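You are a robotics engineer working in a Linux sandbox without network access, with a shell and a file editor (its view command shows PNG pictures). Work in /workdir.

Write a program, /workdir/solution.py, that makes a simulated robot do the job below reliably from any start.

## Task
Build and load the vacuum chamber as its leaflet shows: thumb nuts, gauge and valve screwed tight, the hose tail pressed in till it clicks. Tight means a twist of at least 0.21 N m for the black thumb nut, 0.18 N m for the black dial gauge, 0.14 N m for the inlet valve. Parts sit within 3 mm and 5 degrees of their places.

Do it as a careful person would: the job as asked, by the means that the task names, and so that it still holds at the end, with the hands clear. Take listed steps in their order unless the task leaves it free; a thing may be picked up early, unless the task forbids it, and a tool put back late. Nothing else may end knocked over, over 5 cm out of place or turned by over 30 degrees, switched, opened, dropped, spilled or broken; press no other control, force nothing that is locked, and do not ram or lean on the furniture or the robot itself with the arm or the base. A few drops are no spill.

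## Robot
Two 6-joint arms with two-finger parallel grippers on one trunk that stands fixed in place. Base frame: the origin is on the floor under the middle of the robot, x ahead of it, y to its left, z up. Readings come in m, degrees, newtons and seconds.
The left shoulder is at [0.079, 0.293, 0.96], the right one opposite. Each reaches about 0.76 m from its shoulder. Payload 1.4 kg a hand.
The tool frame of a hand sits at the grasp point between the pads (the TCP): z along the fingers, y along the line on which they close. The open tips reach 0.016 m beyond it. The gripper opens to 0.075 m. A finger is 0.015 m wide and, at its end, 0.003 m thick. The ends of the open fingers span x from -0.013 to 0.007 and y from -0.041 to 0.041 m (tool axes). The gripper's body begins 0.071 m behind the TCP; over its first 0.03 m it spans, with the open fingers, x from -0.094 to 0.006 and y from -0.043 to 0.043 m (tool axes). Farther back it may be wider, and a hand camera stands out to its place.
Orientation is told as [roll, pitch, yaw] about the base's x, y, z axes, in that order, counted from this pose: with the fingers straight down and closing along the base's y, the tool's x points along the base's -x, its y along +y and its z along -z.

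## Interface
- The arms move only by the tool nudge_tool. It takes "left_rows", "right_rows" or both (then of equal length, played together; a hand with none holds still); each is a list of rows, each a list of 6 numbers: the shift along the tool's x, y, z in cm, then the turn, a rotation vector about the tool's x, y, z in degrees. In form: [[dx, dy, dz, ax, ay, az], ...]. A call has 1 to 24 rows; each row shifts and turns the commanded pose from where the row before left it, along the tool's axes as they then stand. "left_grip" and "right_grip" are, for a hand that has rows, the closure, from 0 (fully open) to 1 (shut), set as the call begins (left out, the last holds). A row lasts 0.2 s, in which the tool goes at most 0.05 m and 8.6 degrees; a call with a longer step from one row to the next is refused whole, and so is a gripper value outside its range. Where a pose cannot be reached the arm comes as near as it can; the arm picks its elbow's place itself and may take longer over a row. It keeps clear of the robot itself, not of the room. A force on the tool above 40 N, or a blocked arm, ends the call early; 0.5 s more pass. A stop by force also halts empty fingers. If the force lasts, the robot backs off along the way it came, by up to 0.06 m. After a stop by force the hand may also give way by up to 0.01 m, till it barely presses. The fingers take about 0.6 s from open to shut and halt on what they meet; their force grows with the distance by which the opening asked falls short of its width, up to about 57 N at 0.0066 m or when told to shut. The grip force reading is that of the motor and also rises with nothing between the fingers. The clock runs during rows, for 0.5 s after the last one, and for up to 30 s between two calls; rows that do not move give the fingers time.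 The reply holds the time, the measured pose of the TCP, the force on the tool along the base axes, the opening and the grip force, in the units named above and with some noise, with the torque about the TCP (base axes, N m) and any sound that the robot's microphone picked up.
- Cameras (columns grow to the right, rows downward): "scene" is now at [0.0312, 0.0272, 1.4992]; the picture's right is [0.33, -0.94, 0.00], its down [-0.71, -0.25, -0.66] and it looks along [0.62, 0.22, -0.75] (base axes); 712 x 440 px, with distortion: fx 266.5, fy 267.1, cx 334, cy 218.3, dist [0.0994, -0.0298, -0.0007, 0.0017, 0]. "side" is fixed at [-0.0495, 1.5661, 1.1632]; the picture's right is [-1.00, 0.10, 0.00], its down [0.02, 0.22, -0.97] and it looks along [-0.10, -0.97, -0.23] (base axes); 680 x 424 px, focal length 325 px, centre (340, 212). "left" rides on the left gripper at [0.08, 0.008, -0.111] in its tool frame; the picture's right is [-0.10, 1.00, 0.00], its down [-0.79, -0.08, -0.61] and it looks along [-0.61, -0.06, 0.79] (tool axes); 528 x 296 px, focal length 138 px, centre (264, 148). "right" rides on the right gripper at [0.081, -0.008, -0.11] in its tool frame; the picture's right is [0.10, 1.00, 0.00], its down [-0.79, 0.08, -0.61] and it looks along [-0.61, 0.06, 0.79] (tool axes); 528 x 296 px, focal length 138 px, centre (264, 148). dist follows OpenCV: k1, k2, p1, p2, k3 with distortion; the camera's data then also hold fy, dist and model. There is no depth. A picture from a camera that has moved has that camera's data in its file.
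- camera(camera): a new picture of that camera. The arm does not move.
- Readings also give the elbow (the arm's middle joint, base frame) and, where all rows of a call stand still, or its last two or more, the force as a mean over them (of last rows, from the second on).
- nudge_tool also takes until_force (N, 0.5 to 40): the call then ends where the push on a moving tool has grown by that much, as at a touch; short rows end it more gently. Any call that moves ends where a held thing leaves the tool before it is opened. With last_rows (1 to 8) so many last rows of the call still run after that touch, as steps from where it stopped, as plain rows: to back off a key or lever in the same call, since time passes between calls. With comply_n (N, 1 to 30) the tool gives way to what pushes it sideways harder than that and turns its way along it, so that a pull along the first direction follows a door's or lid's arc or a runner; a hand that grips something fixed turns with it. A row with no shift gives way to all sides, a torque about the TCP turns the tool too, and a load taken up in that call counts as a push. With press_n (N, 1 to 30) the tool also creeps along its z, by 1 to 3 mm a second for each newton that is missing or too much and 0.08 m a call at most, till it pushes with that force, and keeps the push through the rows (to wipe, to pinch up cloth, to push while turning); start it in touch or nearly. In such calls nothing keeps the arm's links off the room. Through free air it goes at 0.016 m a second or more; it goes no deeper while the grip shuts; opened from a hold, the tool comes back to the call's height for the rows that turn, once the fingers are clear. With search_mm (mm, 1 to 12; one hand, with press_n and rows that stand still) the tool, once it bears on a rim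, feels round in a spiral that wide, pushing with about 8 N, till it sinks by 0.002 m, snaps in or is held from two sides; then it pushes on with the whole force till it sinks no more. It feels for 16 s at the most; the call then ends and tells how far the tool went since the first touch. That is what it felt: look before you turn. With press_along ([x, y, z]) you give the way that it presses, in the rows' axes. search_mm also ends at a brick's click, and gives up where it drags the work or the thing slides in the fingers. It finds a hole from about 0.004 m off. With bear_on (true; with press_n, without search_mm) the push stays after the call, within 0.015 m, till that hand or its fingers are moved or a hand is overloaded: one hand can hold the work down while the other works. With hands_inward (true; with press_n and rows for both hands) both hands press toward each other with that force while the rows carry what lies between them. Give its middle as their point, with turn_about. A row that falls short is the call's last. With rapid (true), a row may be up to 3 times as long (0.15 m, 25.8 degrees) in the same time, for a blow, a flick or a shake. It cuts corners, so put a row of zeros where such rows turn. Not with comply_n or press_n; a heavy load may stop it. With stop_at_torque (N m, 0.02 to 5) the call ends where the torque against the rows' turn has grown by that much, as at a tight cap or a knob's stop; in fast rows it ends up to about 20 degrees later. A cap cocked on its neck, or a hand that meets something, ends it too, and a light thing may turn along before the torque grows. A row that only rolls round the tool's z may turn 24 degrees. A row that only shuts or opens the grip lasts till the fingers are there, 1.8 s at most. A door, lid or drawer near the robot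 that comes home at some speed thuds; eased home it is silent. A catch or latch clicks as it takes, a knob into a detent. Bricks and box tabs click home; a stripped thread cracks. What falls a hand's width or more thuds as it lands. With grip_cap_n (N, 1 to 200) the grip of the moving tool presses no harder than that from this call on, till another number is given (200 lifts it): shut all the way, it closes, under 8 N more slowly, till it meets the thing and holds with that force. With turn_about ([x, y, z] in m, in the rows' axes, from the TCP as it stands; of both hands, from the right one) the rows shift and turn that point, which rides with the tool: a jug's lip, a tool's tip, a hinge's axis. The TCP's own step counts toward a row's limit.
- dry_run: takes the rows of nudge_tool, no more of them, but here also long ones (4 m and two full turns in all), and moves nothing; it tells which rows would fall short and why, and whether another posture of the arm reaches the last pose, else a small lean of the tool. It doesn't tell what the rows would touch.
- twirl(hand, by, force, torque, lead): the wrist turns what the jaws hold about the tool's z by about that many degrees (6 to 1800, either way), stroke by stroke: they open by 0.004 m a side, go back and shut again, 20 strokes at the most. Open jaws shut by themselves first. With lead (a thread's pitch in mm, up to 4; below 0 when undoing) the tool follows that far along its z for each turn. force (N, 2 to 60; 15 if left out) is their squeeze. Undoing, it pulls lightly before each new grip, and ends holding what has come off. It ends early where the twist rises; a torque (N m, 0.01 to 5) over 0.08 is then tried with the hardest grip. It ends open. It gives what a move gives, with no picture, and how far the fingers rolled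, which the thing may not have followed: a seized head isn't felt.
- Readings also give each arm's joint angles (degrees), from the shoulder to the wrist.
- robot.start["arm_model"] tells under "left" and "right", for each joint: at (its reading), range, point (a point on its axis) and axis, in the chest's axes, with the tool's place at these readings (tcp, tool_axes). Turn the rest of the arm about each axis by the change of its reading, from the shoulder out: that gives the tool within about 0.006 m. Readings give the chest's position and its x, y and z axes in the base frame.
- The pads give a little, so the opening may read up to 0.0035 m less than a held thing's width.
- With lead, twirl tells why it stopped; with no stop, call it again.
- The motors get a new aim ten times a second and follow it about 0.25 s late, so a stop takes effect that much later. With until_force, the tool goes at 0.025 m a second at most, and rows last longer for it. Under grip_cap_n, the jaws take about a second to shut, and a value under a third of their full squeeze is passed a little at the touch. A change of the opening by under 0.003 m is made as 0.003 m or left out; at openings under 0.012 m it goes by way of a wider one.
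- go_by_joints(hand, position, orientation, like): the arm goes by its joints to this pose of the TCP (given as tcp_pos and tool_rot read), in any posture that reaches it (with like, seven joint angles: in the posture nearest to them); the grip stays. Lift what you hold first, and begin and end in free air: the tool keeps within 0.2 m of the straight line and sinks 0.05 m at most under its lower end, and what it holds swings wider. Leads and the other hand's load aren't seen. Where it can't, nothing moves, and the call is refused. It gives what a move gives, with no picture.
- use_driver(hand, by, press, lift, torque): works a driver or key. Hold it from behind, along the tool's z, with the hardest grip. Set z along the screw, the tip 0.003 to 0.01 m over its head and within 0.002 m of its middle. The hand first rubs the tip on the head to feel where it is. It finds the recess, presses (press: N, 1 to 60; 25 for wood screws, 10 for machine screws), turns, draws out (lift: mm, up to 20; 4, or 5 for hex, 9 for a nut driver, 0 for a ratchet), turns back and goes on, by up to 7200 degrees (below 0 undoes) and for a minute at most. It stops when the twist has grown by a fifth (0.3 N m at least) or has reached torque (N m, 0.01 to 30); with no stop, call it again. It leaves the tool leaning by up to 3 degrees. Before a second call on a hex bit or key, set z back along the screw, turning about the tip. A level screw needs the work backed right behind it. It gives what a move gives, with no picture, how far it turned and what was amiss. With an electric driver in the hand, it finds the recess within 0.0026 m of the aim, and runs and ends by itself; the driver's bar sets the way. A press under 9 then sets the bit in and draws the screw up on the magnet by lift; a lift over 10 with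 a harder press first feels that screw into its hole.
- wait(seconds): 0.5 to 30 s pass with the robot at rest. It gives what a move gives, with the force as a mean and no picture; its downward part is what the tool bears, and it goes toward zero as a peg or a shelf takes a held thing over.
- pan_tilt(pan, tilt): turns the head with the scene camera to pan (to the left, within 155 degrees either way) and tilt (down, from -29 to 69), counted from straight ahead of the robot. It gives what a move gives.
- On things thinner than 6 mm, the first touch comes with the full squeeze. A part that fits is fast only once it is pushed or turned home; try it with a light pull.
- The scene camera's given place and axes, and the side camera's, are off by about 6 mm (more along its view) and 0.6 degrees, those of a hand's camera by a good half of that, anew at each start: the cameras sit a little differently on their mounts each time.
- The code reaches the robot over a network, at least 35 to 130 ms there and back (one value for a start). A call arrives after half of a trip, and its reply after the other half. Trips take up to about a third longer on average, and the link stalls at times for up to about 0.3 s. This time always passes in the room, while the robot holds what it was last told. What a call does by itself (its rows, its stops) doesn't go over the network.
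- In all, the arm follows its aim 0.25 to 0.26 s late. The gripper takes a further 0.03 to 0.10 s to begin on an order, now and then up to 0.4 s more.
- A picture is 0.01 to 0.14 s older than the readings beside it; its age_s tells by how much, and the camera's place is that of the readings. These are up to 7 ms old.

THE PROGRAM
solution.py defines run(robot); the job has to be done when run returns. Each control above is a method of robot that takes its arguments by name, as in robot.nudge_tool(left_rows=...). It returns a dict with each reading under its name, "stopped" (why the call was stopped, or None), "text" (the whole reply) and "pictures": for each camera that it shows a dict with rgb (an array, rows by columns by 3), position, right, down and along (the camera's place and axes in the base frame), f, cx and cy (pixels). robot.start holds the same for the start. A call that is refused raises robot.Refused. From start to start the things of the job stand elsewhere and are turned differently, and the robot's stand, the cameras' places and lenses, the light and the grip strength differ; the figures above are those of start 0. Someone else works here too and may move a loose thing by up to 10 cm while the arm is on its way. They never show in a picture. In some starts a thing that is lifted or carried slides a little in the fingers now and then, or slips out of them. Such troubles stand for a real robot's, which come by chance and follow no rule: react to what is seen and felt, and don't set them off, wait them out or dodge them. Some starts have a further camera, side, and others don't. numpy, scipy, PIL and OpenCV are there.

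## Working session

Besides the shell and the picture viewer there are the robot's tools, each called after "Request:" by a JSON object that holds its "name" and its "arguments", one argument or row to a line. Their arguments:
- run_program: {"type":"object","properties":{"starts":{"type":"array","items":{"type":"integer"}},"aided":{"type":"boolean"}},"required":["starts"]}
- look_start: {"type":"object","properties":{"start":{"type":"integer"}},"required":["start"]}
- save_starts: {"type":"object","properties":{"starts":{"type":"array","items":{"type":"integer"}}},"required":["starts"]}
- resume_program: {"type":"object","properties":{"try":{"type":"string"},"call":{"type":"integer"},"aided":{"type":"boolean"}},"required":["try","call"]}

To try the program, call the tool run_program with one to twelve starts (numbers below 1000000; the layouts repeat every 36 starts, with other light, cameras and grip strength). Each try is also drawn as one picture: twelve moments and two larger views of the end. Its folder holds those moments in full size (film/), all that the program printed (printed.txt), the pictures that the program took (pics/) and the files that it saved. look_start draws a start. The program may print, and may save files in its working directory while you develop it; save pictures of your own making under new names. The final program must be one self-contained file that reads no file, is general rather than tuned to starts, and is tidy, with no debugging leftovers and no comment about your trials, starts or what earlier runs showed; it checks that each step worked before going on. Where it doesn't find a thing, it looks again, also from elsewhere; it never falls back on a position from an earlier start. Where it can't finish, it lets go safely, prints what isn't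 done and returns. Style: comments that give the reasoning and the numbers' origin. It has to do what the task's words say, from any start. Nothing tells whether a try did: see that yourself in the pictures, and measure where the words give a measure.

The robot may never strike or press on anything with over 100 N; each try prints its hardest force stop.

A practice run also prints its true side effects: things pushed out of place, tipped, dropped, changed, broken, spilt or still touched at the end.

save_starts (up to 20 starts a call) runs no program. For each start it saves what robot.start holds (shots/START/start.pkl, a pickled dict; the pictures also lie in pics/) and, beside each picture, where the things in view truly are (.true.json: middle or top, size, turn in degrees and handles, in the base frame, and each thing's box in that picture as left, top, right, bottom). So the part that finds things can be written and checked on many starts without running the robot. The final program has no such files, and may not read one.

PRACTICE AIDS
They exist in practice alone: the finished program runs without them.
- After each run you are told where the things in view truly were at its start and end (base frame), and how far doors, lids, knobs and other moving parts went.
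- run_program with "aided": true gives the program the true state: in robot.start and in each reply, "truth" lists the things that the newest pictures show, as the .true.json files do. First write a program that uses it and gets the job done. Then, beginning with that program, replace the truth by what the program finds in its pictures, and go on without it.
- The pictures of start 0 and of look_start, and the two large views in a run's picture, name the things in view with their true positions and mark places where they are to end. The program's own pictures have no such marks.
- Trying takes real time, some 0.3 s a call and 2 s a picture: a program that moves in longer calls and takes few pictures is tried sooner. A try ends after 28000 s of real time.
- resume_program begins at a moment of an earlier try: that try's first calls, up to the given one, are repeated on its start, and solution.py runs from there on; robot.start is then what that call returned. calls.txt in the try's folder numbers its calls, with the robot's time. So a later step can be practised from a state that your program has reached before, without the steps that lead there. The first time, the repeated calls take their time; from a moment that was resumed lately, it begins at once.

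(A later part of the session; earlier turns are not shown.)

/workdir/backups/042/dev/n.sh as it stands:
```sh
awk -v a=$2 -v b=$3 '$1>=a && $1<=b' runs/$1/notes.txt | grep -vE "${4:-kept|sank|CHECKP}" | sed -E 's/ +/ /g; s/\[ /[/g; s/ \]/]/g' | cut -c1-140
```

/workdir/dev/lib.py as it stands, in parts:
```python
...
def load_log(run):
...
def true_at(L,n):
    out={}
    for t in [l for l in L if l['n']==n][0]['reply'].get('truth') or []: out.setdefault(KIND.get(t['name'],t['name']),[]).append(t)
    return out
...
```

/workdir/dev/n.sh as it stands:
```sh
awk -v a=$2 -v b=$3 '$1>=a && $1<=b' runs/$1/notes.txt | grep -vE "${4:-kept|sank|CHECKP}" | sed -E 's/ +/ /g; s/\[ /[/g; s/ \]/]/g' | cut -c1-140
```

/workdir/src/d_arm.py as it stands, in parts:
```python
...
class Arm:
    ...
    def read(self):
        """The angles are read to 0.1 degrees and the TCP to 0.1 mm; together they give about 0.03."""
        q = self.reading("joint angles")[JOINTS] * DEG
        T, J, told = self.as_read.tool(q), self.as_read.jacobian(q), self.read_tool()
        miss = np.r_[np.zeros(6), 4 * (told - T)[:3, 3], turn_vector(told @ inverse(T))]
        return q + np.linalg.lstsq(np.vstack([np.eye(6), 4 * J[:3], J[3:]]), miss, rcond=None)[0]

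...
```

Request:
{"name": "run_program", "arguments": {
  "starts": [73,74,77,80,81,82,83,84,87,92],
  "aided": true
}}

```text
start 73: the program did not end by itself; ended at 665 s after 355 calls; force stops 0; side effects: vc lid is still touched; picture: runs/043_start73/film.png
truly, at the start (base frame, m): chamber base middle [0.426, 0.148, 0.82], turned -89.0 degrees; flat black gasket middle [0.334, 0.484, 0.754], turned -85.0 degrees; red rim gasket middle [0.6, 0.456, 0.745], turned 88.0 degrees; clear chamber tube middle [0.5, 0.309, 0.795], turned -91.0 degrees; white blank cradle middle [0.575, 0.138, 0.75], turned 177.0 degrees; steel sinker weight middle [0.275, 0.343, 0.752], turned 21.0 degrees; chamber lid middle [0.511, -0.138, 0.76], turned -91.0 degrees; maple pen blank middle [0.375, -0.221, 0.785], turned -95.0 degrees; maple pen blank middle [0.371, -0.266, 0.785], turned -95.0 degrees; maple pen blank middle [0.366, -0.311, 0.785], turned -95.0 degrees; wide steel washer middle [0.322, -0.066, 0.767], turned -95.0 degrees; wide steel washer middle [0.317, -0.122, 0.767], turned -95.0 degrees; wide steel washer middle [0.312, -0.177, 0.767], turned -95.0 degrees; blue sealing ring middle [0.307, -0.233, 0.767], turned -95.0 degrees; blue sealing ring middle [0.302, -0.289, 0.767], turned -95.0 degrees; black thumb nut middle [0.551, -0.002, 0.747], turned -97.0 degrees
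truly, at the end (base frame, m): chamber base middle [0.389, 0.073, 0.82], turned -87.0 degrees; flat black gasket middle [0.389, 0.073, 0.755], turned -139.0 degrees; red rim gasket middle [0.387, 0.075, 0.866], turned 33.0 degrees; clear chamber tube middle [0.388, 0.073, 0.812], turned -127.0 degrees; white blank cradle middle [0.388, 0.072, 0.763], turned 93.0 degrees; steel sinker weight middle [0.389, 0.073, 0.842], turned 92.0 degrees; chamber lid middle [0.401, 0.073, 0.921], turned -87.0 degrees; maple pen blank middle [0.386, 0.096, 0.797], turned 3.0 degrees; maple pen blank middle [0.387, 0.072, 0.797], turned 3.0 degrees; maple pen blank middle [0.389, 0.048, 0.797], turned 4.0 degrees; wide steel washer middle [0.322, -0.066, 0.767], turned -95.0 degrees; wide steel washer middle [0.317, -0.122, 0.767], turned -95.0 degrees; wide steel washer middle [0.312, -0.177, 0.767], turned -95.0 degrees; blue sealing ring middle [0.307, -0.233, 0.767], turned -95.0 degrees; blue sealing ring middle [0.302, -0.289, 0.767], turned -95.0 degrees; black thumb nut middle [0.551, -0.002, 0.747], turned -97.0 degrees

start 74: the program ran to its end; ended at 2226 s after 1101 calls; force stops 0; side effects: none; picture: runs/043_start74/film.png
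truly, at the start (base frame, m): chamber base middle [0.621, 0.117, 0.82], turned -177.0 degrees; flat black gasket middle [0.523, 0.481, 0.754], turned -107.0 degrees; red rim gasket middle [0.696, 0.448, 0.745], turned 88.0 degrees; clear chamber tube middle [0.682, 0.307, 0.795], turned -98.0 degrees; white blank cradle middle [0.524, 0.277, 0.75], turned 105.0 degrees; steel sinker weight middle [0.456, 0.155, 0.752], turned 69.0 degrees; chamber lid middle [0.678, -0.107, 0.76], turned -86.0 degrees; maple pen blank middle [0.53, -0.198, 0.785], turned -83.0 degrees; maple pen blank middle [0.536, -0.243, 0.785], turned -83.0 degrees; maple pen blank middle [0.541, -0.288, 0.785], turned -83.0 degrees; wide steel washer middle [0.447, -0.057, 0.767], turned -83.0 degrees; wide steel washer middle [0.454, -0.113, 0.767], turned -83.0 degrees; wide steel washer middle [0.46, -0.168, 0.767], turned -83.0 degrees; blue sealing ring middle [0.467, -0.224, 0.767], turned -83.0 degrees; blue sealing ring middle [0.474, -0.28, 0.767], turned -83.0 degrees; black thumb nut middle [0.535, 0.371, 0.747], turned 170.0 degrees
truly, at the end (base frame, m): chamber base middle [0.466, 0.093, 0.82], turned 179.0 degrees; flat black gasket middle [0.466, 0.093, 0.755], turned -172.0 degrees; red rim gasket middle [0.466, 0.094, 0.866], turned 38.0 degrees; clear chamber tube middle [0.465, 0.094, 0.812], turned -129.0 degrees; white blank cradle middle [0.465, 0.093, 0.763], turned 178.0 degrees; steel sinker weight middle [0.465, 0.093, 0.842], turned -1.0 degrees; chamber lid middle [0.465, 0.08, 0.879], turned 179.0 degrees; maple pen blank middle [0.489, 0.092, 0.797], turned -92.0 degrees; maple pen blank middle [0.465, 0.093, 0.797], turned -92.0 degrees; maple pen blank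 middle [0.441, 0.093, 0.797], turned -92.0 degrees; black thumb nut middle [0.465, 0.019, 0.886], turned 70.0 degrees; black thumb nut middle [0.41, 0.141, 0.886], turned -110.0 degrees; black thumb nut middle [0.523, 0.14, 0.886], turned -102.0 degrees; black dial gauge middle [0.498, 0.092, 0.917], turned -145.0 degrees; inlet valve middle [0.43, 0.091, 0.905], turned -63.0 degrees; push-in hose tail middle [0.434, 0.093, 0.943], turned -56.0 degrees
The chamber is built and loaded.

start 77: the program ran to its end; ended at 2169 s after 1030 calls; force stops 0; side effects: none; picture: runs/043_start77/film.png
truly, at the start (base frame, m): chamber base middle [0.51, 0.017, 0.82], turned -92.0 degrees; flat black gasket middle [0.39, 0.37, 0.754], turned -90.0 degrees; red rim gasket middle [0.639, 0.373, 0.745], turned -82.0 degrees; clear chamber tube middle [0.592, 0.201, 0.795], turned 96.0 degrees; white blank cradle middle [0.364, 0.099, 0.75], turned -137.0 degrees; steel sinker weight middle [0.454, 0.228, 0.752], turned -56.0 degrees; chamber lid middle [0.619, -0.25, 0.76], turned -98.0 degrees; maple pen blank middle [0.46, -0.311, 0.785], turned -90.0 degrees; maple pen blank middle [0.46, -0.356, 0.785], turned -90.0 degrees; maple pen blank middle [0.46, -0.401, 0.785], turned -90.0 degrees; wide steel washer middle [0.394, -0.161, 0.767], turned -90.0 degrees; wide steel washer middle [0.394, -0.217, 0.767], turned -90.0 degrees; wide steel washer middle [0.394, -0.273, 0.767], turned -90.0 degrees; blue sealing ring middle [0.394, -0.329, 0.767], turned -90.0 degrees; blue sealing ring middle [0.394, -0.385, 0.767], turned -90.0 degrees; black thumb nut middle [0.374, -0.005, 0.747], turned -35.0 degrees
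truly, at the end (base frame, m): chamber base middle [0.423, -0.013, 0.82], turned -90.0 degrees; flat black gasket middle [0.423, -0.013, 0.755], turned -119.0 degrees; red rim gasket middle [0.423, -0.012, 0.866], turned -140.0 degrees; clear chamber tube middle [0.422, -0.012, 0.812], turned 56.0 degrees; white blank cradle middle [0.422, -0.013, 0.763], turned 91.0 degrees; steel sinker weight middle [0.422, -0.013, 0.842], turned -89.0 degrees; chamber lid middle [0.434, -0.012, 0.879], turned -89.0 degrees; maple pen blank middle [0.421, 0.011, 0.797], turned 1.0 degrees; maple pen blank middle [0.422, -0.013, 0.797], turned 1.0 degrees; maple pen blank middle [0.423, -0.038, 0.797], turned 0.0 degrees; wide steel washer middle [0.376, -0.069, 0.878], turned -51.0 degrees; black thumb nut middle [0.375, -0.07, 0.886], turned -60.0 degrees; black thumb nut middle [0.375, 0.044, 0.886], turned 177.0 degrees; black thumb nut middle [0.497, -0.012, 0.886], turned -133.0 degrees; black dial gauge middle [0.422, 0.02, 0.917], turned -144.0 degrees; inlet valve middle [0.418, -0.045, 0.905], turned -80.0 degrees
The chamber is built and loaded.

start 80: the program ran to its end; ended at 2132 s after 1036 calls; force stops 0; side effects: none; picture: runs/043_start80/film.png
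truly, at the start (base frame, m): chamber base middle [0.584, 0.09, 0.82], turned -90.0 degrees; flat black gasket middle [0.446, 0.415, 0.754], turned -94.0 degrees; red rim gasket middle [0.68, 0.475, 0.745], turned 17.0 degrees; clear chamber tube middle [0.668, 0.273, 0.795], turned -135.0 degrees; white blank cradle middle [0.527, 0.287, 0.75], turned -94.0 degrees; steel sinker weight middle [0.431, 0.243, 0.752], turned 47.0 degrees; chamber lid middle [0.654, -0.16, 0.76], turned -61.0 degrees; maple pen blank middle [0.499, -0.215, 0.785], turned -89.0 degrees; maple pen blank middle [0.5, -0.26, 0.785], turned -89.0 degrees; maple pen blank middle [0.501, -0.305, 0.785], turned -89.0 degrees; wide steel washer middle [0.429, -0.066, 0.767], turned -89.0 degrees; wide steel washer middle [0.431, -0.122, 0.767], turned -89.0 degrees; wide steel washer middle [0.432, -0.178, 0.767], turned -89.0 degrees; blue sealing ring middle [0.433, -0.234, 0.767], turned -89.0 degrees; blue sealing ring middle [0.435, -0.29, 0.767], turned -89.0 degrees; black thumb nut middle [0.72, 0.07, 0.747], turned -62.0 degrees
truly, at the end (base frame, m): chamber base middle [0.465, 0.07, 0.82], turned -86.0 degrees; flat black gasket middle [0.465, 0.07, 0.755], turned -143.0 degrees; red rim gasket middle [0.465, 0.071, 0.866], turned -28.0 degrees; clear chamber tube middle [0.465, 0.071, 0.812], turned -171.0 degrees; white blank cradle middle [0.464, 0.069, 0.763], turned 94.0 degrees; steel sinker weight middle [0.464, 0.07, 0.842], turned -87.0 degrees; chamber lid middle [0.476, 0.071, 0.879], turned -86.0 degrees; maple pen blank middle [0.462, 0.094, 0.797], turned 4.0 degrees; maple pen blank middle [0.464, 0.069, 0.797], turned 5.0 degrees; maple pen blank middle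 [0.465, 0.045, 0.797], turned 5.0 degrees; blue sealing ring middle [0.461, 0.102, 0.886], turned -50.0 degrees; black thumb nut middle [0.538, 0.075, 0.886], turned -144.0 degrees; black thumb nut middle [0.413, 0.123, 0.886], turned 153.0 degrees; black thumb nut middle [0.421, 0.01, 0.886], turned -114.0 degrees; black dial gauge middle [0.462, 0.102, 0.917], turned -138.0 degrees; inlet valve middle [0.462, 0.036, 0.905], turned -69.0 degrees
The chamber is built and loaded.

start 81: the program ran to its end; ended at 2047 s after 968 calls; force stops 0; side effects: none; picture: runs/043_start81/film.png
truly, at the start (base frame, m): chamber base middle [0.493, 0.124, 0.82], turned -94.0 degrees; flat black gasket middle [0.389, 0.496, 0.754], turned -85.0 degrees; red rim gasket middle [0.583, 0.507, 0.745], turned 89.0 degrees; clear chamber tube middle [0.552, 0.371, 0.795], turned -94.0 degrees; white blank cradle middle [0.329, 0.352, 0.75], turned -17.0 degrees; steel sinker weight middle [0.319, 0.254, 0.752], turned -106.0 degrees; chamber lid middle [0.56, -0.084, 0.76], turned -72.0 degrees; maple pen blank middle [0.387, -0.224, 0.785], turned -84.0 degrees; maple pen blank middle [0.391, -0.269, 0.785], turned -84.0 degrees; maple pen blank middle [0.396, -0.314, 0.785], turned -84.0 degrees; wide steel washer middle [0.305, -0.082, 0.767], turned -84.0 degrees; wide steel washer middle [0.311, -0.137, 0.767], turned -84.0 degrees; wide steel washer middle [0.317, -0.193, 0.767], turned -84.0 degrees; blue sealing ring middle [0.323, -0.249, 0.767], turned -84.0 degrees; blue sealing ring middle [0.328, -0.304, 0.767], turned -84.0 degrees; black thumb nut middle [0.386, 0.279, 0.747], turned -132.0 degrees
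truly, at the end (base frame, m): chamber base middle [0.377, 0.067, 0.82], turned -91.0 degrees; flat black gasket middle [0.377, 0.066, 0.755], turned -148.0 degrees; red rim gasket middle [0.376, 0.066, 0.866], turned 28.0 degrees; clear chamber tube middle [0.377, 0.066, 0.812], turned -146.0 degrees; white blank cradle middle [0.376, 0.066, 0.763], turned -91.0 degrees; steel sinker weight middle [0.375, 0.066, 0.842], turned -91.0 degrees; chamber lid middle [0.388, 0.066, 0.879], turned -91.0 degrees; maple pen blank middle [0.376, 0.09, 0.797], turned -1.0 degrees; maple pen blank middle [0.376, 0.065, 0.797], turned -1.0 degrees; blue sealing ring middle [0.376, 0.098, 0.886], turned -49.0 degrees; black thumb nut middle [0.33, 0.124, 0.886], turned -177.0 degrees; black thumb nut middle [0.328, 0.011, 0.886], turned -163.0 degrees; black thumb nut middle [0.451, 0.065, 0.886], turned 132.0 degrees; black dial gauge middle [0.377, 0.098, 0.917], turned -138.0 degrees; inlet valve middle [0.371, 0.034, 0.905], turned -92.0 degrees; push-in hose tail middle [0.375, 0.034, 0.943], turned -70.0 degrees
The chamber is built and loaded.

start 82: the program ran to its end; ended at 2094 s after 978 calls; force stops 0; side effects: none; picture: runs/043_start82/film.png
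truly, at the start (base frame, m): chamber base middle [0.563, 0.096, 0.82], turned -1.0 degrees; flat black gasket middle [0.399, 0.401, 0.754], turned -101.0 degrees; red rim gasket middle [0.674, 0.467, 0.745], turned 79.0 degrees; clear chamber tube middle [0.625, 0.319, 0.795], turned -95.0 degrees; white blank cradle middle [0.514, 0.43, 0.75], turned 101.0 degrees; steel sinker weight middle [0.481, 0.28, 0.752], turned 7.0 degrees; chamber lid middle [0.615, -0.159, 0.76], turned -104.0 degrees; maple pen blank middle [0.456, -0.218, 0.785], turned -79.0 degrees; maple pen blank middle [0.464, -0.262, 0.785], turned -79.0 degrees; maple pen blank middle [0.473, -0.306, 0.785], turned -79.0 degrees; wide steel washer middle [0.362, -0.083, 0.767], turned -79.0 degrees; wide steel washer middle [0.373, -0.138, 0.767], turned -79.0 degrees; wide steel washer middle [0.384, -0.193, 0.767], turned -79.0 degrees; blue sealing ring middle [0.394, -0.248, 0.767], turned -79.0 degrees; blue sealing ring middle [0.405, -0.303, 0.767], turned -79.0 degrees; black thumb nut middle [0.384, 0.164, 0.747], turned 94.0 degrees
truly, at the end (base frame, m): chamber base middle [0.421, 0.068, 0.82], turned 4.0 degrees; flat black gasket middle [0.421, 0.068, 0.755], turned 178.0 degrees; red rim gasket middle [0.423, 0.069, 0.866], turned 13.0 degrees; clear chamber tube middle [0.421, 0.068, 0.812], turned -131.0 degrees; white blank cradle middle [0.42, 0.067, 0.763], turned 4.0 degrees; steel sinker weight middle [0.419, 0.069, 0.842], turned 4.0 degrees; chamber lid middle [0.419, 0.081, 0.879], turned 4.0 degrees; maple pen blank middle [0.444, 0.068, 0.797], turned -86.0 degrees; maple pen blank middle [0.419, 0.067, 0.797], turned -86.0 degrees; maple pen blank middle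 [0.396, 0.065, 0.797], turned -87.0 degrees; black thumb nut middle [0.416, 0.142, 0.886], turned 26.0 degrees; black thumb nut middle [0.367, 0.017, 0.886], turned -126.0 degrees; black thumb nut middle [0.48, 0.025, 0.886], turned -8.0 degrees; black dial gauge middle [0.388, 0.067, 0.917], turned -143.0 degrees; inlet valve middle [0.447, 0.07, 0.905], turned -76.0 degrees; push-in hose tail middle [0.452, 0.071, 0.943], turned -64.0 degrees
The chamber is built and loaded.

start 83: the program ran to its end; ended at 2245 s after 1085 calls; force stops 0; side effects: none; picture: runs/043_start83/film.png
truly, at the start (base frame, m): chamber base middle [0.562, 0.034, 0.82], turned 94.0 degrees; flat black gasket middle [0.418, 0.404, 0.754], turned -125.0 degrees; red rim gasket middle [0.628, 0.395, 0.745], turned -54.0 degrees; clear chamber tube middle [0.557, 0.221, 0.795], turned -92.0 degrees; white blank cradle middle [0.375, 0.206, 0.75], turned -42.0 degrees; steel sinker weight middle [0.397, -0.029, 0.752], turned -5.0 degrees; chamber lid middle [0.558, -0.198, 0.76], turned -87.0 degrees; maple pen blank middle [0.389, -0.296, 0.785], turned -99.0 degrees; maple pen blank middle [0.382, -0.341, 0.785], turned -99.0 degrees; maple pen blank middle [0.374, -0.385, 0.785], turned -99.0 degrees; wide steel washer middle [0.347, -0.138, 0.767], turned -99.0 degrees; wide steel washer middle [0.338, -0.193, 0.767], turned -99.0 degrees; wide steel washer middle [0.33, -0.248, 0.767], turned -99.0 degrees; blue sealing ring middle [0.321, -0.304, 0.767], turned -99.0 degrees; blue sealing ring middle [0.312, -0.359, 0.767], turned -99.0 degrees; black thumb nut middle [0.337, 0.05, 0.747], turned 124.0 degrees
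truly, at the end (base frame, m): chamber base middle [0.445, -0.022, 0.82], turned 93.0 degrees; flat black gasket middle [0.445, -0.022, 0.755], turned -152.0 degrees; red rim gasket middle [0.444, -0.021, 0.866], turned -90.0 degrees; clear chamber tube middle [0.445, -0.022, 0.812], turned -119.0 degrees; white blank cradle middle [0.444, -0.022, 0.763], turned -87.0 degrees; steel sinker weight middle [0.445, -0.022, 0.842], turned 94.0 degrees; chamber lid middle [0.432, -0.022, 0.879], turned 93.0 degrees; maple pen blank middle [0.443, 0.001, 0.797], turned 3.0 degrees; maple pen blank middle [0.444, -0.022, 0.797], turned 3.0 degrees; maple pen blank middle [0.445, -0.046, 0.797], turned 3.0 degrees; wide steel washer middle [0.371, -0.026, 0.878], turned -87.0 degrees; black thumb nut middle [0.49, 0.037, 0.886], turned 87.0 degrees; black thumb nut middle [0.371, -0.026, 0.886], turned 87.0 degrees; black thumb nut middle [0.496, -0.076, 0.886], turned -29.0 degrees; black dial gauge middle [0.446, -0.054, 0.917], turned -152.0 degrees; inlet valve middle [0.438, 0.009, 0.905], turned -69.0 degrees
The chamber is built and loaded.

start 84: the program ran to its end; ended at 3855 s after 1658 calls; force stops 0; side effects: none; picture: runs/043_start84/film.png
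truly, at the start (base frame, m): chamber base middle [0.53, 0.134, 0.82], turned -88.0 degrees; flat black gasket middle [0.475, 0.49, 0.754], turned -83.0 degrees; red rim gasket middle [0.689, 0.491, 0.745], turned 0.0 degrees; clear chamber tube middle [0.63, 0.336, 0.795], turned 171.0 degrees; white blank cradle middle [0.402, 0.363, 0.75], turned 91.0 degrees; steel sinker weight middle [0.471, 0.316, 0.752], turned -110.0 degrees; chamber lid middle [0.68, -0.143, 0.76], turned -88.0 degrees; maple pen blank middle [0.525, -0.193, 0.785], turned -86.0 degrees; maple pen blank middle [0.529, -0.238, 0.785], turned -86.0 degrees; maple pen blank middle [0.532, -0.283, 0.785], turned -86.0 degrees; wide steel washer middle [0.448, -0.049, 0.767], turned -86.0 degrees; wide steel washer middle [0.452, -0.105, 0.767], turned -86.0 degrees; wide steel washer middle [0.457, -0.161, 0.767], turned -86.0 degrees; blue sealing ring middle [0.461, -0.216, 0.767], turned -86.0 degrees; blue sealing ring middle [0.465, -0.272, 0.767], turned -86.0 degrees; black thumb nut middle [0.695, 0.153, 0.747], turned 164.0 degrees
truly, at the end (base frame, m): chamber base middle [0.462, 0.093, 0.82], turned -87.0 degrees; flat black gasket middle [0.463, 0.094, 0.755], turned -144.0 degrees; red rim gasket middle [0.461, 0.093, 0.866], turned -57.0 degrees; clear chamber tube middle [0.461, 0.093, 0.812], turned 135.0 degrees; white blank cradle middle [0.461, 0.093, 0.763], turned -87.0 degrees; steel sinker weight middle [0.461, 0.092, 0.842], turned 94.0 degrees; chamber lid middle [0.474, 0.094, 0.879], turned -86.0 degrees; maple pen blank middle [0.459, 0.116, 0.797], turned 3.0 degrees; maple pen blank middle [0.461, 0.093, 0.797], turned 3.0 degrees; maple pen blank middle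 [0.462, 0.069, 0.797], turned 3.0 degrees; black thumb nut middle [0.535, 0.097, 0.886], turned 89.0 degrees; black thumb nut middle [0.411, 0.147, 0.886], turned -39.0 degrees; black thumb nut middle [0.417, 0.034, 0.886], turned -24.0 degrees; black dial gauge middle [0.46, 0.125, 0.917], turned -141.0 degrees; inlet valve middle [0.459, 0.059, 0.905], turned -67.0 degrees; push-in hose tail middle [0.538, -0.102, 0.765], turned -97.0 degrees
Stopped: no free place for the tail. Not done: tail.

start 87: the program ran to its end; ended at 2036 s after 978 calls; force stops 0; side effects: none; picture: runs/043_start87/film.png
truly, at the start (base frame, m): chamber base middle [0.535, 0.163, 0.82], turned -101.0 degrees; flat black gasket middle [0.446, 0.497, 0.754], turned -53.0 degrees; red rim gasket middle [0.699, 0.555, 0.745], turned 139.0 degrees; clear chamber tube middle [0.631, 0.388, 0.795], turned 166.0 degrees; white blank cradle middle [0.5, 0.347, 0.75], turned -17.0 degrees; steel sinker weight middle [0.366, 0.33, 0.752], turned 70.0 degrees; chamber lid middle [0.57, -0.088, 0.76], turned -65.0 degrees; maple pen blank middle [0.424, -0.174, 0.785], turned -89.0 degrees; maple pen blank middle [0.424, -0.219, 0.785], turned -89.0 degrees; maple pen blank middle [0.425, -0.264, 0.785], turned -89.0 degrees; wide steel washer middle [0.356, -0.025, 0.767], turned -89.0 degrees; wide steel washer middle [0.357, -0.081, 0.767], turned -89.0 degrees; wide steel washer middle [0.357, -0.137, 0.767], turned -89.0 degrees; blue sealing ring middle [0.358, -0.193, 0.767], turned -89.0 degrees; blue sealing ring middle [0.359, -0.249, 0.767], turned -89.0 degrees; black thumb nut middle [0.371, 0.098, 0.747], turned 152.0 degrees
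truly, at the end (base frame, m): chamber base middle [0.426, 0.113, 0.82], turned -99.0 degrees; flat black gasket middle [0.426, 0.113, 0.755], turned -130.0 degrees; red rim gasket middle [0.426, 0.113, 0.866], turned 80.0 degrees; clear chamber tube middle [0.426, 0.113, 0.812], turned 127.0 degrees; white blank cradle middle [0.425, 0.112, 0.763], turned -98.0 degrees; steel sinker weight middle [0.425, 0.112, 0.842], turned -98.0 degrees; chamber lid middle [0.439, 0.111, 0.879], turned -98.0 degrees; maple pen blank middle [0.429, 0.136, 0.797], turned -8.0 degrees; maple pen blank middle [0.425, 0.112, 0.797], turned -8.0 degrees; maple pen blank middle [0.422, 0.088, 0.797], turned -8.0 degrees; black thumb nut middle [0.37, 0.064, 0.886], turned 169.0 degrees; black thumb nut middle [0.499, 0.102, 0.886], turned -85.0 degrees; black thumb nut middle [0.387, 0.176, 0.886], turned -108.0 degrees; black dial gauge middle [0.431, 0.145, 0.917], turned -134.0 degrees; inlet valve middle [0.417, 0.08, 0.905], turned -80.0 degrees; push-in hose tail middle [0.422, 0.081, 0.943], turned -72.0 degrees
The chamber is built and loaded.

start 92: the program ran to its end; ended at 2208 s after 1040 calls; force stops 0; side effects: none; picture: runs/043_start92/film.png
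truly, at the start (base frame, m): chamber base middle [0.495, -0.041, 0.82], turned -81.0 degrees; flat black gasket middle [0.398, 0.3, 0.754], turned -76.0 degrees; red rim gasket middle [0.647, 0.3, 0.745], turned 81.0 degrees; clear chamber tube middle [0.536, 0.149, 0.795], turned -94.0 degrees; white blank cradle middle [0.418, 0.157, 0.75], turned -95.0 degrees; steel sinker weight middle [0.339, 0.106, 0.752], turned -154.0 degrees; chamber lid middle [0.588, -0.233, 0.76], turned -93.0 degrees; maple pen blank middle [0.424, -0.35, 0.785], turned -80.0 degrees; maple pen blank middle [0.431, -0.395, 0.785], turned -80.0 degrees; maple pen blank middle [0.439, -0.439, 0.785], turned -80.0 degrees; wide steel washer middle [0.333, -0.214, 0.767], turned -80.0 degrees; wide steel washer middle [0.343, -0.269, 0.767], turned -80.0 degrees; wide steel washer middle [0.352, -0.324, 0.767], turned -80.0 degrees; blue sealing ring middle [0.362, -0.379, 0.767], turned -80.0 degrees; blue sealing ring middle [0.371, -0.435, 0.767], turned -80.0 degrees; black thumb nut middle [0.344, -0.059, 0.747], turned -161.0 degrees
truly, at the end (base frame, m): chamber base middle [0.451, 0.001, 0.82], turned -83.0 degrees; flat black gasket middle [0.451, 0.001, 0.755], turned -96.0 degrees; red rim gasket middle [0.451, 0.001, 0.866], turned 29.0 degrees; clear chamber tube middle [0.452, 0.002, 0.812], turned -117.0 degrees; white blank cradle middle [0.451, 0.001, 0.763], turned -83.0 degrees; steel sinker weight middle [0.45, 0.002, 0.842], turned -82.0 degrees; chamber lid middle [0.463, 0.003, 0.879], turned -83.0 degrees; maple pen blank middle [0.448, 0.025, 0.797], turned 5.0 degrees; maple pen blank middle [0.451, 0.002, 0.797], turned 7.0 degrees; maple pen blank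 middle [0.453, -0.023, 0.797], turned 7.0 degrees; wide steel washer middle [0.524, 0.01, 0.878], turned -121.0 degrees; blue sealing ring middle [0.446, 0.034, 0.886], turned -32.0 degrees; blue sealing ring middle [0.454, -0.03, 0.886], turned -23.0 degrees; black thumb nut middle [0.397, 0.052, 0.886], turned -152.0 degrees; black thumb nut middle [0.524, 0.01, 0.886], turned 141.0 degrees; black thumb nut middle [0.411, -0.061, 0.886], turned -99.0 degrees
The chamber is built and loaded.
```

```bash
cd /workdir; ls runs/043_start73 | tr '\n' ' '; cat runs/043_start73/printed.txt | tail -20 | cut -c1-200; tail -4 runs/043_start73/calls.txt | cut -c1-250; tail -8 runs/043_start73/notes.txt | cut -c1-200; for d in runs/043_*; do echo $d; grep -h "FAILED\|SLID" $d/notes.txt | cut -c1-140; done
```

```text
calls.txt film film.png notes.txt pics printed.txt solution.py state_106.pkl state_118.pkl state_122.pkl state_135.pkl state_147.pkl state_155.pkl state_176.pkl state_186.pkl state_191.pkl state_212.pkl state_222.pkl state_230.pkl state_251.pkl state_261.pkl state_269.pkl state_282.pkl state_291.pkl state_298.pkl state_312.pkl state_322.pkl state_327.pkl state_341.pkl state_352.pkl state_85.pkl state_94.pkl 352 653.6 s camera
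353 658.6 s nudge_tool
354 664.1 s nudge_tool
355 665.1 s nudge_tool
 346       jogged [-0.21 -1.05 -0.  ] [ 0.5   0.08 -0.  ]
 347       sank -9.23 2.01 0.70
 348       sank -2.01 1.58 0.70
 349       sank -1.58 0.90 0.70
 349   at grasp [-0.1   0.34  0.9 ] [-0.2   0.2   0.25]
 350   opening 26.50 55.2
 352     held [-0.16 -0.01 -0.07] [ 0.19 -0.03 -0.15] 0.92 0.91 0.72 26.50
 352 CHECKPOINT took lid wall 915 clock 653.50
runs/043_start73
runs/043_start74
runs/043_start77
 119 FAILED the cradle is not where it was
 627 FAILED the fingers do not get round the nut
runs/043_start80
runs/043_start81
runs/043_start82
 228     SLID
 321 FAILED the fingers do not get round the tube
runs/043_start83
runs/043_start84
 301 FAILED the left arm was stopped: stopped in row 8 (left hand): the held thing left the tool; the commanded pose is now the measured one
 553 FAILED the nut is not where it was
1032 FAILED the right arm was stopped: stopped in row 7 (right hand): the held thing left the tool; the commanded pose is now the measured o
1098 FAILED the tail is not where it was
1172 FAILED no free place for the tail
1194 FAILED the fingers closed to 15.0 mm on the tail
1326 FAILED the fingers closed to 0.0 mm on the tail
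1403 FAILED the fingers closed to 0.0 mm on the tail
1473 FAILED the fingers closed to 0.0 mm on the tail
1525 FAILED neither hand can take the tail
1654 FAILED no free place for the tail
runs/043_start87
runs/043_start92
```

```bash
cd /workdir && ls -la --time-style=full-iso runs/043_start73 | awk '{print $5,$7,$9}' | tail -32 | head -8; ls -la --time-style=full-iso runs/043_start74/printed.txt runs/043_start84/printed.txt | awk '{print $5,$7,$9}'; free -m; cat /sys/fs/cgroup/memory.max /sys/fs/cgroup/memory.events /sys/fs/cgroup/memory.peak 2>/dev/null; cat dev/full.py; sed -n 1,28p dev/tail.py | cut -c1-220; cat src/h_planning.py
```

```text
7608 00:00:00.000000000 calls.txt
4096 04:06:30.054032873 film
1603941 00:00:00.000000000 film.png
19328 04:05:47.464040460 notes.txt
12288 04:05:47.228797522 pics
0 03:50:31.831069289 printed.txt
182332 03:50:31.536418088 solution.py
15435 03:57:33.523736997 state_106.pkl
33 05:01:20.286498335 runs/043_start74/printed.txt
53 05:19:07.878445420 runs/043_start84/printed.txt
               total        used        free      shared  buff/cache   available
Mem:            3984         353        3653          13         204        3631
Swap:              0           0           0
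_run=run; _recover=Job.recover; MISHAPS=[0]
def _rec(self,*a,**k):
    MISHAPS[0]+=1
    if MISHAPS[0]>12 or self.link.readings.get('clock',0)>3600: self.finish(); raise RuntimeError('dev limit')
    return _recover(self,*a,**k)
Job.recover=_rec
def _t(robot):
    _run(robot); LOG.append(dict(name='camera',n=CALLS[0]+1,args=dict(camera='scene'),reply=_slim(robot.camera(camera='scene')),wall=time.time()-T0))
run=guarded(_t)
import pickle, time, traceback, base64, zlib, io
np.set_printoptions(precision=2,suppress=True,linewidth=200)
LOG=[]; NOTES=[]; STATE=None; CALLS=[0]; T0=time.time()
def _slim(r):
    r={k:v for k,v in r.items() if k not in('arm_model',) and not (k=='text' and len(LOG)==0)}
    if r.get('pictures'): r['pictures']={c:{k:v for k,v in p.items() if k!='rgb'} for c,p in r['pictures'].items()}
    return r
def _call(self,name,**arguments):
    if not LOG: LOG.append(dict(name='start',n=CALLS[0],args={},reply=_slim(self.robot.start)))
    try: reply=getattr(self.robot,name)(**arguments)
    except self.robot.Refused as refusal:
        CALLS[0]+=1; note('REFUSED',name,str(refusal)[:200]); raise Failed(f"{name} was refused: {refusal}") from None
    CALLS[0]+=1; LOG.append(dict(name=name,n=CALLS[0],args=arguments,reply=_slim(reply),wall=time.time()-T0))
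    extra=[l for l in reply.get('text','').split('\n') if l and not l.startswith(('stops so far','clock','left_','right_','chest','head','left joints','right joints'))]
    if extra and name!='camera': note('   ~',' | '.join(extra)[:400])
    self.readings.update(reply); self.sounds+=str(reply.get('heard') or ''); return reply
Link.call=_call
def note(*a):
    NOTES.append(f'{CALLS[0]:4d} '+' '.join(f'{x:.2f}' if isinstance(x,float) else str(x) for x in a))
    with open('notes.txt','a') as f: f.write(NOTES[-1]+'\n')
def save_log(): pickle.dump(LOG,open('log.pkl','wb')); pickle.dump(SNAPS,open('snaps.pkl','wb'))
def guarded(f):
    def run(robot):
        try: f(robot)
        except Exception: note(traceback.format_exc()); print(traceback.format_exc()[-700:])
        finally: note('wall',time.time()-T0,'cpu',time.process_time()); save_log()
    return run
ARM_DEFAULTS={"flex":FLEX.copy(),"grasp":None,"corrections":{},"astray":False,"left_over":np.eye(4),"trail":TRAIL.copy(),"slides":np.zeros(6)}


# ---------------------------------------------------------------------------
# Keeping clear. An arm is a cloud of balls (x, y, z, radius); the robot itself keeps
# clear only of its own body.
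# ---------------------------------------------------------------------------

def finger_balls():
    """One finger with its pad at y = 0: a wedge, narrow at the tip. Rows: z, back edge's x, thickness."""
    balls = []
    for z, back, thick in ((14, -6, 3), (10.5, -9.5, 3.4), (6, -13.5, 4), (0, -19, 4.8), (-8, -26, 6), (-17, -34, 9),
                           (-28, -45, 14), (-42, -60, 20), (-57, -94, 26)):
        r = thick / 2
        count = int((FINGER_FRONT - back - thick) / max(1.7 * r, 4)) + 2
        balls += [(x, r, z, r) for x in np.linspace(back + r, FINGER_FRONT - r, count)]
    return np.array(balls)


FINGER_BALLS = finger_balls()


def hand_balls(sign, opening):
    fingers = FINGER_BALLS + [0, opening / MM / 2, 0, 0]
    plate = [(x, y, -80, 14) for x in np.linspace(-82, -6, 5) for y in (-31, -10.5, 10.5, 31)]
    motor = [(-44, 0, z, 31) for z in (-110, -135, -160, -185)] + [(-82, 0, -102, 14)]
    camera = [(x, sign * x / 10, -120, 7) for x in range(-10, 75, 10)] + [(87, 8.5 * sign, -119, 17)]
    return np.vstack([fingers, fingers * [1, -1, 1, 1], plate, motor, camera]) * MM


def arm_balls(arm, q, opening):
    """Middles (..., n, 3) and radii for joint angles q: the links, the hand, then what it holds."""
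    T, points, axes = arm.chain.frames(q)
    hand = hand_balls(arm.chain.sign, opening)
    if arm.held:
        hand = np.vstack([hand, np.insert(apply(arm.in_hand, arm.held.corners), 3, 0, axis=1)])
    shoulder, elbow, knuckle, wrist = (points[..., k, :] for k in (1, 2, 3, 4))
    out = arm.chain.sign * axes[..., 4, :]
    links = [wrist + 0.06 * out, knuckle + 0.04 * out] + [
        a + share * (b - a) for a, b in ((knuckle, elbow), (elbow, shoulder)) for share in (0, 0.2, 0.4, 0.6)]
    middles = np.concatenate([np.stack(links, -2),
                              hand[:, :3] @ np.swapaxes(T[..., :3, :3], -1, -2) + T[..., None, :3, 3]], -2)
    return middles, np.r_[np.full(len(links), 0.045), hand[:, 3]]


LINK_BALLS = 10
TRUNK = [box((-100, 172), (-440, 440), (770, 880)), Round(50, (865, 1600))]  # with the margin that the robot keeps


class Space:
    """What one arm has to keep clear of: the table, the trunk, the things, and the other arm in some postures."""

    def __init__(self, arm, things, other=None, postures=None):
        self.arm, self.things, self.other = arm, list(things) + [Thing("trunk", np.eye(4), TRUNK)], None
        if other:
            middles, radii = arm_balls(other, np.array([other.q] if postures is None else postures), other.opening)
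            kept = (radii > 4 * MM) | (np.arange(len(radii)) % 4 == 0)
            self.other = middles[:, kept].reshape(-1, 3), np.tile(radii[kept], len(middles))

    def gaps(self, q, opening, far=0.03):
        """Each ball's gap to the nearest obstacle, up to `far`."""
        middles, radii = arm_balls(self.arm, q, opening)
        points, radii = middles.reshape(-1, 3), np.broadcast_to(radii, middles.shape[:-1]).ravel()
        gap = np.minimum(points[:, 2] - TABLE - radii, far)
        for thing in self.things:
            reach = apply(thing.T, thing.corners)
            near = np.all((points > reach.min(0) - (far + radii)[:, None])
                          & (points < reach.max(0) + (far + radii)[:, None]), 1)
            if near.any():
                gap[near] = np.minimum(gap[near], thing.distance(points[near], far + radii[near]) - radii[near])
        if self.other:
            near = (((radii > 4 * MM) | (np.arange(len(radii)) % middles.shape[-2] % 4 == 0))
                    & np.all((points > self.other[0].min(0) - 0.15) & (points < self.other[0].max(0) + 0.15), 1))
            # The robot's own guard bends a move that brings the arms within a few centimetres.
            between = (cdist(points[near], self.other[0]) - self.other[1]).min(1) - radii[near] - 0.025
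            gap[near] = np.minimum(gap[near], between)
        return gap.reshape(middles.shape[:-1])

    def clearance(self, q, opening):
        return self.gaps(q, opening).min(-1)

    def crowding(self, q, opening):
        """0 with room all round; grows as the links, the fingertips or the rest of the hand come near things."""
        hand = hand_balls(self.arm.chain.sign, opening)
        back = np.r_[np.full(LINK_BALLS, 0.3), norm(hand[:, [0, 2]] - [0, 0.015])]
        gaps = self.gaps(q, opening)[..., :len(back)]
        share = np.clip(gaps / np.minimum(2 * MM + 0.11 * back, 0.025), 0.01, 1)
        return sum(1 / share[..., (back >= low) & (back < high)].min(-1) - 1
                   for low, high in ((0, 0.02), (0.02, 0.06), (0.06, 0.29), (0.29, 1)))

    def leg(self, a, b):
        count = int(np.abs((b - a) * [0.6, 0.6, 0.5, 0.3, 0.2, 0.15]).sum() / 0.015) + 2
        return np.linspace(a, b, count)

    def route(self, start, goal, opening, margin, least_x):
        """Joint angles from start to goal with `margin` all round; near its ends, with what these have."""
        ends = self.chain_points(np.array([start, goal]))
        at_ends = self.gaps(np.array([start, goal]), opening) - 1.5 * MM

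        def clear(a, b):
            path = self.leg(a, b)
            points = self.chain_points(path)
            gone = norm(points[:, None] - ends).max(-1)
            wanted = np.minimum((at_ends + 0.15 * gone[..., None]).min(1), margin)
            return points[:, 0, 0].min() > min(least_x, *ends[:, 0, 0]) - 0.02 and np.all(self.gaps(path, opening) >= wanted)

        def taut(corners):
            for _ in range(24):  # cut corners, so that a load is carried no higher than it has to be
                k, (back, on) = random.integers(1, len(corners) - 1), random.uniform(0.15, 1, 2)
                cut = [corners[k] + share * (corners[k + way] - corners[k]) for way, share in ((-1, back), (1, on))]
                if clear(*cut):
                    corners[k:k + 1] = cut
            return np.vstack([self.leg(a, b) for a, b in zip(corners, corners[1:])])

        if clear(start, goal):
            return self.leg(start, goal)
        random = np.random.default_rng(0)
        trees = [[start]], [[goal]]
        for attempt in range(240):
            tree, other = trees[attempt % 2], trees[1 - attempt % 2]
            branch = tree[0] if attempt < 40 else tree[random.integers(len(tree))]
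            via = self.higher(branch[-1], other[0][0], random)
            if via is not None and clear(branch[-1], via):
                tree.append(branch + [via])
                for far_branch in sorted(other, key=lambda b: len(b) + norm(b[-1] - via))[:4]:
                    if clear(via, far_branch[-1]):
                        return taut((tree[-1] + far_branch[::-1])[::1 - 2 * (attempt % 2)])
        return None

    def chain_points(self, q):
        T = self.arm.chain.tool(q)
        return np.stack([T[..., :3, 3], T[..., :3, :3] @ np.array([0.087, 0, -0.119]) + T[..., :3, 3]], -2)

    def higher(self, q, toward, random):
        """A random posture above q; the hand tips outward where it has to, to get that high."""
        chain = self.arm.chain
        if random.random() < 0.4:
            q = q + random.uniform(0, 0.6) * (toward - q) + random.normal(0, 8 * DEG, 6)
        T = chain.tool(q)
        out = unit((T[:3, 3] - chain.root) * [1, 1, 0])
        by = random.uniform(0.03, 0.2) * (EZ + np.r_[random.normal(0, 0.25, 2), 0] * (random.random() < 0.5))
        by -= random.uniform(0, 0.12) * out * (random.random() < 0.3)
        for tip in np.arange(0, 50, 10) * DEG:
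            via = chain.solve(pose(turn(tip * np.cross(out, EZ)) @ T[:3, :3], T[:3, 3] + by))
            if self.arm.room(via) > 2 * DEG:
                return via
        return None
```

```bash
cd /workdir && bash dev/n.sh 043_start84 1022 1660 "stops so|jogged|sank|anchor|target|watch|CHECKP" | cut -c1-165 | head -90; cat > /tmp/c.py <<'E'
exec(open('/workdir/dev/lib.py').read())
run='043_start84'; L=load_log(run); last=None
for l in L:
    if 1025<=l['n']:
        t=true_at(L,l['n']).get('push-in hose tail')
        if t:
            s=(t[0]['centre'],t[0]['yaw'],t[0]['tilt'])
            if s!=last: print(l['n'],s)
            last=s
E
python /tmp/c.py | head -40
```

```text
1022 sight tail [-0.65 0.15 0.] 0.00 0.84 0.75
1024 sight tail [-0.29 -0.06 -0.01] 0.00 0.89 0.73
1026 at grasp [-0.65 0.07 -0.32] [-0.04 0.42 0.28]
1027 opening 8.80 58.3
1030 held [-0.56 -0.2 0.7] [-0.07 0.25 0.] 0.85 0.75 0.42 8.80
1032 ~ stopped in row 7 (right hand): the held thing left the tool; the commanded pose is now the measured one
1032 FAILED the right arm was stopped: stopped in row 7 (right hand): the held thing left the tool; the commanded pose is now the measured o
1042 inspected tail [512.49 -78.16 758.83] 0.17 [539.9 -91. 765.2] yaw -151.1 tilt 89.8
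1045 sightings [(np.float64(-0.21), array([523., -93., 759.])), (np.float64(-0.16), array([511., -33., 759.])), (np.float64(-0.14), array([6
1051 inspected tail [523. -93. 758.83] 0.40 [530.6 -97.9 768.3] yaw 51.7 tilt 110.2
1055 inspected tail [511. -33. 758.83] 0.40 [530.6 -97.9 768.3] yaw 51.7 tilt 110.2
1060 inspected tail [691. -117. 751.5] 0.43 [702.5 -105.9 747.9] yaw -44.4 tilt 106.4
1063 sightings [(np.float64(-0.25), array([478., -108., 759.])), (np.float64(-0.24), array([487., -69., 759.])), (np.float64(-0.23), array([
1069 inspected tail [478. -108. 758.83] 0.43 [702.5 -105.9 747.9] yaw -44.4 tilt 106.4
1074 inspected tail [487. -69. 758.83] 0.43 [702.5 -105.9 747.9] yaw -44.4 tilt 106.4
1080 inspected tail [469. -165. 758.83] 0.43 [702.5 -105.9 747.9] yaw -44.4 tilt 106.4
1083 sightings [(np.float64(-0.12), array([541., 18., 740.])), (np.float64(-0.1), array([481., 81., 877.])), (np.float64(-0.09), array([685.
1090 inspected tail [541. 18. 740.] 0.43 [702.5 -105.9 747.9] yaw -44.4 tilt 106.4
1095 inspected tail [481. 81. 877.05] 0.43 [702.5 -105.9 747.9] yaw -44.4 tilt 106.4
1095 PLAN tail right 0.90 36.00 8.00
1098 sight tail [8.91 -3.07 -0.11] 5.15 0.20 0.77
1098 FAILED the tail is not where it was
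1109 inspected tail [512.49 -78.16 758.83] 0.46 [536.3 -83.5 764.3] yaw -133.0 tilt 89.7
1113 sightings [(np.float64(-0.21), array([523., -93., 759.])), (np.float64(-0.17), array([511., -30., 759.])), (np.float64(-0.14), array([5
1118 inspected tail [523. -93. 758.83] 0.54 [532.2 -97. 766.7] yaw 19.3 tilt 108.9
1123 inspected tail [511. -30. 758.83] 0.54 [532.2 -97. 766.7] yaw 19.3 tilt 108.9
1129 inspected tail [553. -78. 740.] 0.54 [532.2 -97. 766.7] yaw 19.3 tilt 108.9
1132 sightings [(np.float64(-0.16), array([580., 69., 740.])), (np.float64(-0.11), array([649., 87., 740.])), (np.float64(-0.11), array([580
1139 inspected tail [580. 69. 740.] 0.54 [532.2 -97. 766.7] yaw 19.3 tilt 108.9
1139 DRAW tail right 2.35 [20. -34.64 0.] [24.19 41.05 103.95 -4.19 89.63 0.34]
1146 touch [3.43 2.58 -1.13]
1147 drawn [12.24 -38.28 -13.25]
1154 inspected tail [560.66 -125.67 740.] 0.17 [550.8 -103.8 744.] yaw 79.4 tilt 107.8
1157 sightings [(np.float64(-0.19), array([517., -102., 759.])), (np.float64(-0.17), array([688., -120., 752.])), (np.float64(-0.15), array(
1163 inspected tail [517. -102. 758.83] 0.56 [527.5 -98.7 766.9] yaw 0.6 tilt 106.5
1167 inspected tail [688. -120. 751.5] 0.56 [527.5 -98.7 766.9] yaw 0.6 tilt 106.5
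1172 inspected tail [511. -36. 758.83] 0.56 [527.5 -98.7 766.9] yaw 0.6 tilt 106.5
1172 FAILED no free place for the tail
1180 inspected tail [538.03 -99.68 758.83] 0.66 [527.8 -98.4 767.] yaw -0.9 tilt 106.2
1180 ASIDE tail left 19.21 45.26 42.00 [527.8 -98.4 767.] yaw -0.9 tilt 106.2 [477.6 299.5 748.] yaw -60.0 tilt 97.0
1185 sight tail [-1.21 -1.3 1.56] 4.04 0.90 0.80
1187 sight tail [-3.12 0.21 2.76] 2.72 0.99 0.84
1193 at grasp [-3.35 2.63 0.38] [0.6 -0.08 -2.26]
1194 opening 15.00 57.8
1194 FAILED the fingers closed to 15.0 mm on the tail
1205 inspected tail [534.06 -99.44 758.83] 0.76 [529.8 -98.1 766.9] yaw -6.5 tilt 109.4
1205 DRAW tail right 2.29 [20. -34.64 0.] [26.58 51.2 77.82 31.82 90.77 -41.3]
1209 touch [-0.49 -0.32 -4.56]
1210 drawn [10.48 -40.66 -14.94]
1217 inspected tail [560.12 -133.41 740.] 0.10 [552.2 -97. 747.2] yaw -92.4 tilt 90.1
1220 sightings [(np.float64(-0.17), array([517., -102., 759.])), (np.float64(-0.17), array([688., -123., 752.])), (np.float64(-0.15), array(
1226 inspected tail [517. -102. 758.83] 0.53 [529.1 -100.7 767.8] yaw -6.3 tilt 110.1
1231 inspected tail [688. -123. 751.5] 0.53 [529.1 -100.7 767.8] yaw -6.3 tilt 110.1
1237 inspected tail [685. -162. 751.5] 0.53 [529.1 -100.7 767.8] yaw -6.3 tilt 110.1
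1240 sightings [(np.float64(-0.23), array([520., -78., 759.])), (np.float64(-0.21), array([523., -117., 759.])), (np.float64(-0.2), array([6
1247 inspected tail [520. -78. 758.83] 0.53 [529.1 -100.7 767.8] yaw -6.3 tilt 110.1
1253 inspected tail [523. -117. 758.83] 0.59 [528.7 -99.6 767.9] yaw 2.4 tilt 109.9
1253 DRAW tail right 2.20 [20. -34.64 0.] [26.61 50.79 78.34 31.7 90.77 -41.29]
1258 touch [-1.44 -0.21 -1.64]
1259 drawn [9.7 -45.41 -14.23]
1267 inspected tail [559.08 -134.38 740.] 0.35 [526.5 -137. 775.] yaw -125.7 tilt 28.7
1271 sightings [(np.float64(-0.18), array([517., -108., 759.])), (np.float64(-0.16), array([688., -120., 752.])), (np.float64(-0.15), array(
1277 inspected tail [517. -108. 758.83] 0.35 [526.5 -137. 775.] yaw -125.7 tilt 28.7
1282 inspected tail [688. -120. 751.5] 0.46 [692. -145. 759.6] yaw 91.6 tilt 89.9
1288 inspected tail [511. -36. 758.83] 0.46 [692. -145. 759.6] yaw 91.6 tilt 89.9
1291 sightings [(np.float64(-0.25), array([538., -153., 759.])), (np.float64(-0.23), array([484., -279., 759.])), (np.float64(-0.22), array(
1298 inspected tail [538. -153. 758.83] 0.46 [692. -145. 759.6] yaw 91.6 tilt 89.9
1304 inspected tail [484. -279. 758.83] 0.46 [692. -145. 759.6] yaw 91.6 tilt 89.9
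1309 inspected tail [544. -78. 758.83] 0.46 [692. -145. 759.6] yaw 91.6 tilt 89.9
1311 sightings [(np.float64(-0.13), array([706., -45., 740.])), (np.float64(-0.12), array([631., 78., 740.])), (np.float64(-0.1), array([592
1316 inspected tail [706. -45. 740.] 0.46 [692. -145. 759.6] yaw 91.6 tilt 89.9
1316 ASIDE tail right 5.25 27.11 42.00 [692. -145. 759.6] yaw 91.6 tilt 89.9 [638.5 30.5 746.8] yaw 120.0 tilt 90.0
1318 sight tail [-12.26 3.99 0.13] 0.55 0.38 0.87
1320 sight tail [2.99 -0.38 -0.17] 1.26 0.48 1.00
1325 at grasp [1.24 0.04 0.03] [-0.25 -1.26 -1.73]
1326 opening 0.00 44.4
1326 FAILED the fingers closed to 0.0 mm on the tail
1336 inspected tail [682.13 -130.45 751.5] 0.40 [688.3 -140.2 757.5] yaw 79.1 tilt 97.5
1340 sightings [(np.float64(-0.24), array([691., -126., 752.])), (np.float64(-0.2), array([688., -165., 752.])), (np.float64(-0.14), array([
1346 inspected tail [691. -126. 751.5] 0.45 [685.9 -122.2 757.3] yaw -88.1 tilt 90.0
1351 inspected tail [688. -165. 751.5] 0.45 [685.9 -122.2 757.3] yaw -88.1 tilt 90.0
1357 inspected tail [673. -93. 740.] 0.45 [685.9 -122.2 757.3] yaw -88.1 tilt 90.0
1360 sightings [(np.float64(-0.16), array([640., 51., 740.])), (np.float64(-0.15), array([712., 51., 740.])), (np.float64(-0.14), array([601
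1367 inspected tail [640. 51. 740.] 0.45 [685.9 -122.2 757.3] yaw -88.1 tilt 90.0
1372 inspected tail [712. 51. 740.] 0.45 [685.9 -122.2 757.3] yaw -88.1 tilt 90.0
1378 inspected tail [601. 57. 740.] 0.45 [685.9 -122.2 757.3] yaw -88.1 tilt 90.0
1382 sightings [(np.float64(-0.24), array([694., -117., 752.])), (np.float64(-0.19), array([694., -171., 752.])), (np.float64(-0.14), array(
1384 sightings [(np.float64(-0.23), array([691., -123., 752.])), (np.float64(-0.21), array([688., -162., 752.])), (np.float64(-0.13), array(
1386 sightings [(np.float64(-0.16), array([700., -306., 740.])), (np.float64(-0.12), array([595., -360., 740.])), (np.float64(-0.09), array(
1392 inspected tail [700. -306. 740.] 0.45 [685.9 -122.2 757.3] yaw -88.1 tilt 90.0
1063 ([0.538, -0.088, 0.765], -39.0, 108)
1185 ([0.537, -0.097, 0.765], -94.0, 105)
1193 ([0.537, -0.096, 0.765], -96.0, 106)
1194 ([0.538, -0.092, 0.765], -89.0, 107)
1195 ([0.538, -0.093, 0.765], -89.0, 107)
1196 ([0.538, -0.096, 0.765], -90.0, 108)
1209 ([0.538, -0.096, 0.765], -91.0, 108)
1210 ([0.538, -0.098, 0.765], -92.0, 108)
1259 ([0.538, -0.102, 0.765], -97.0, 108)
```

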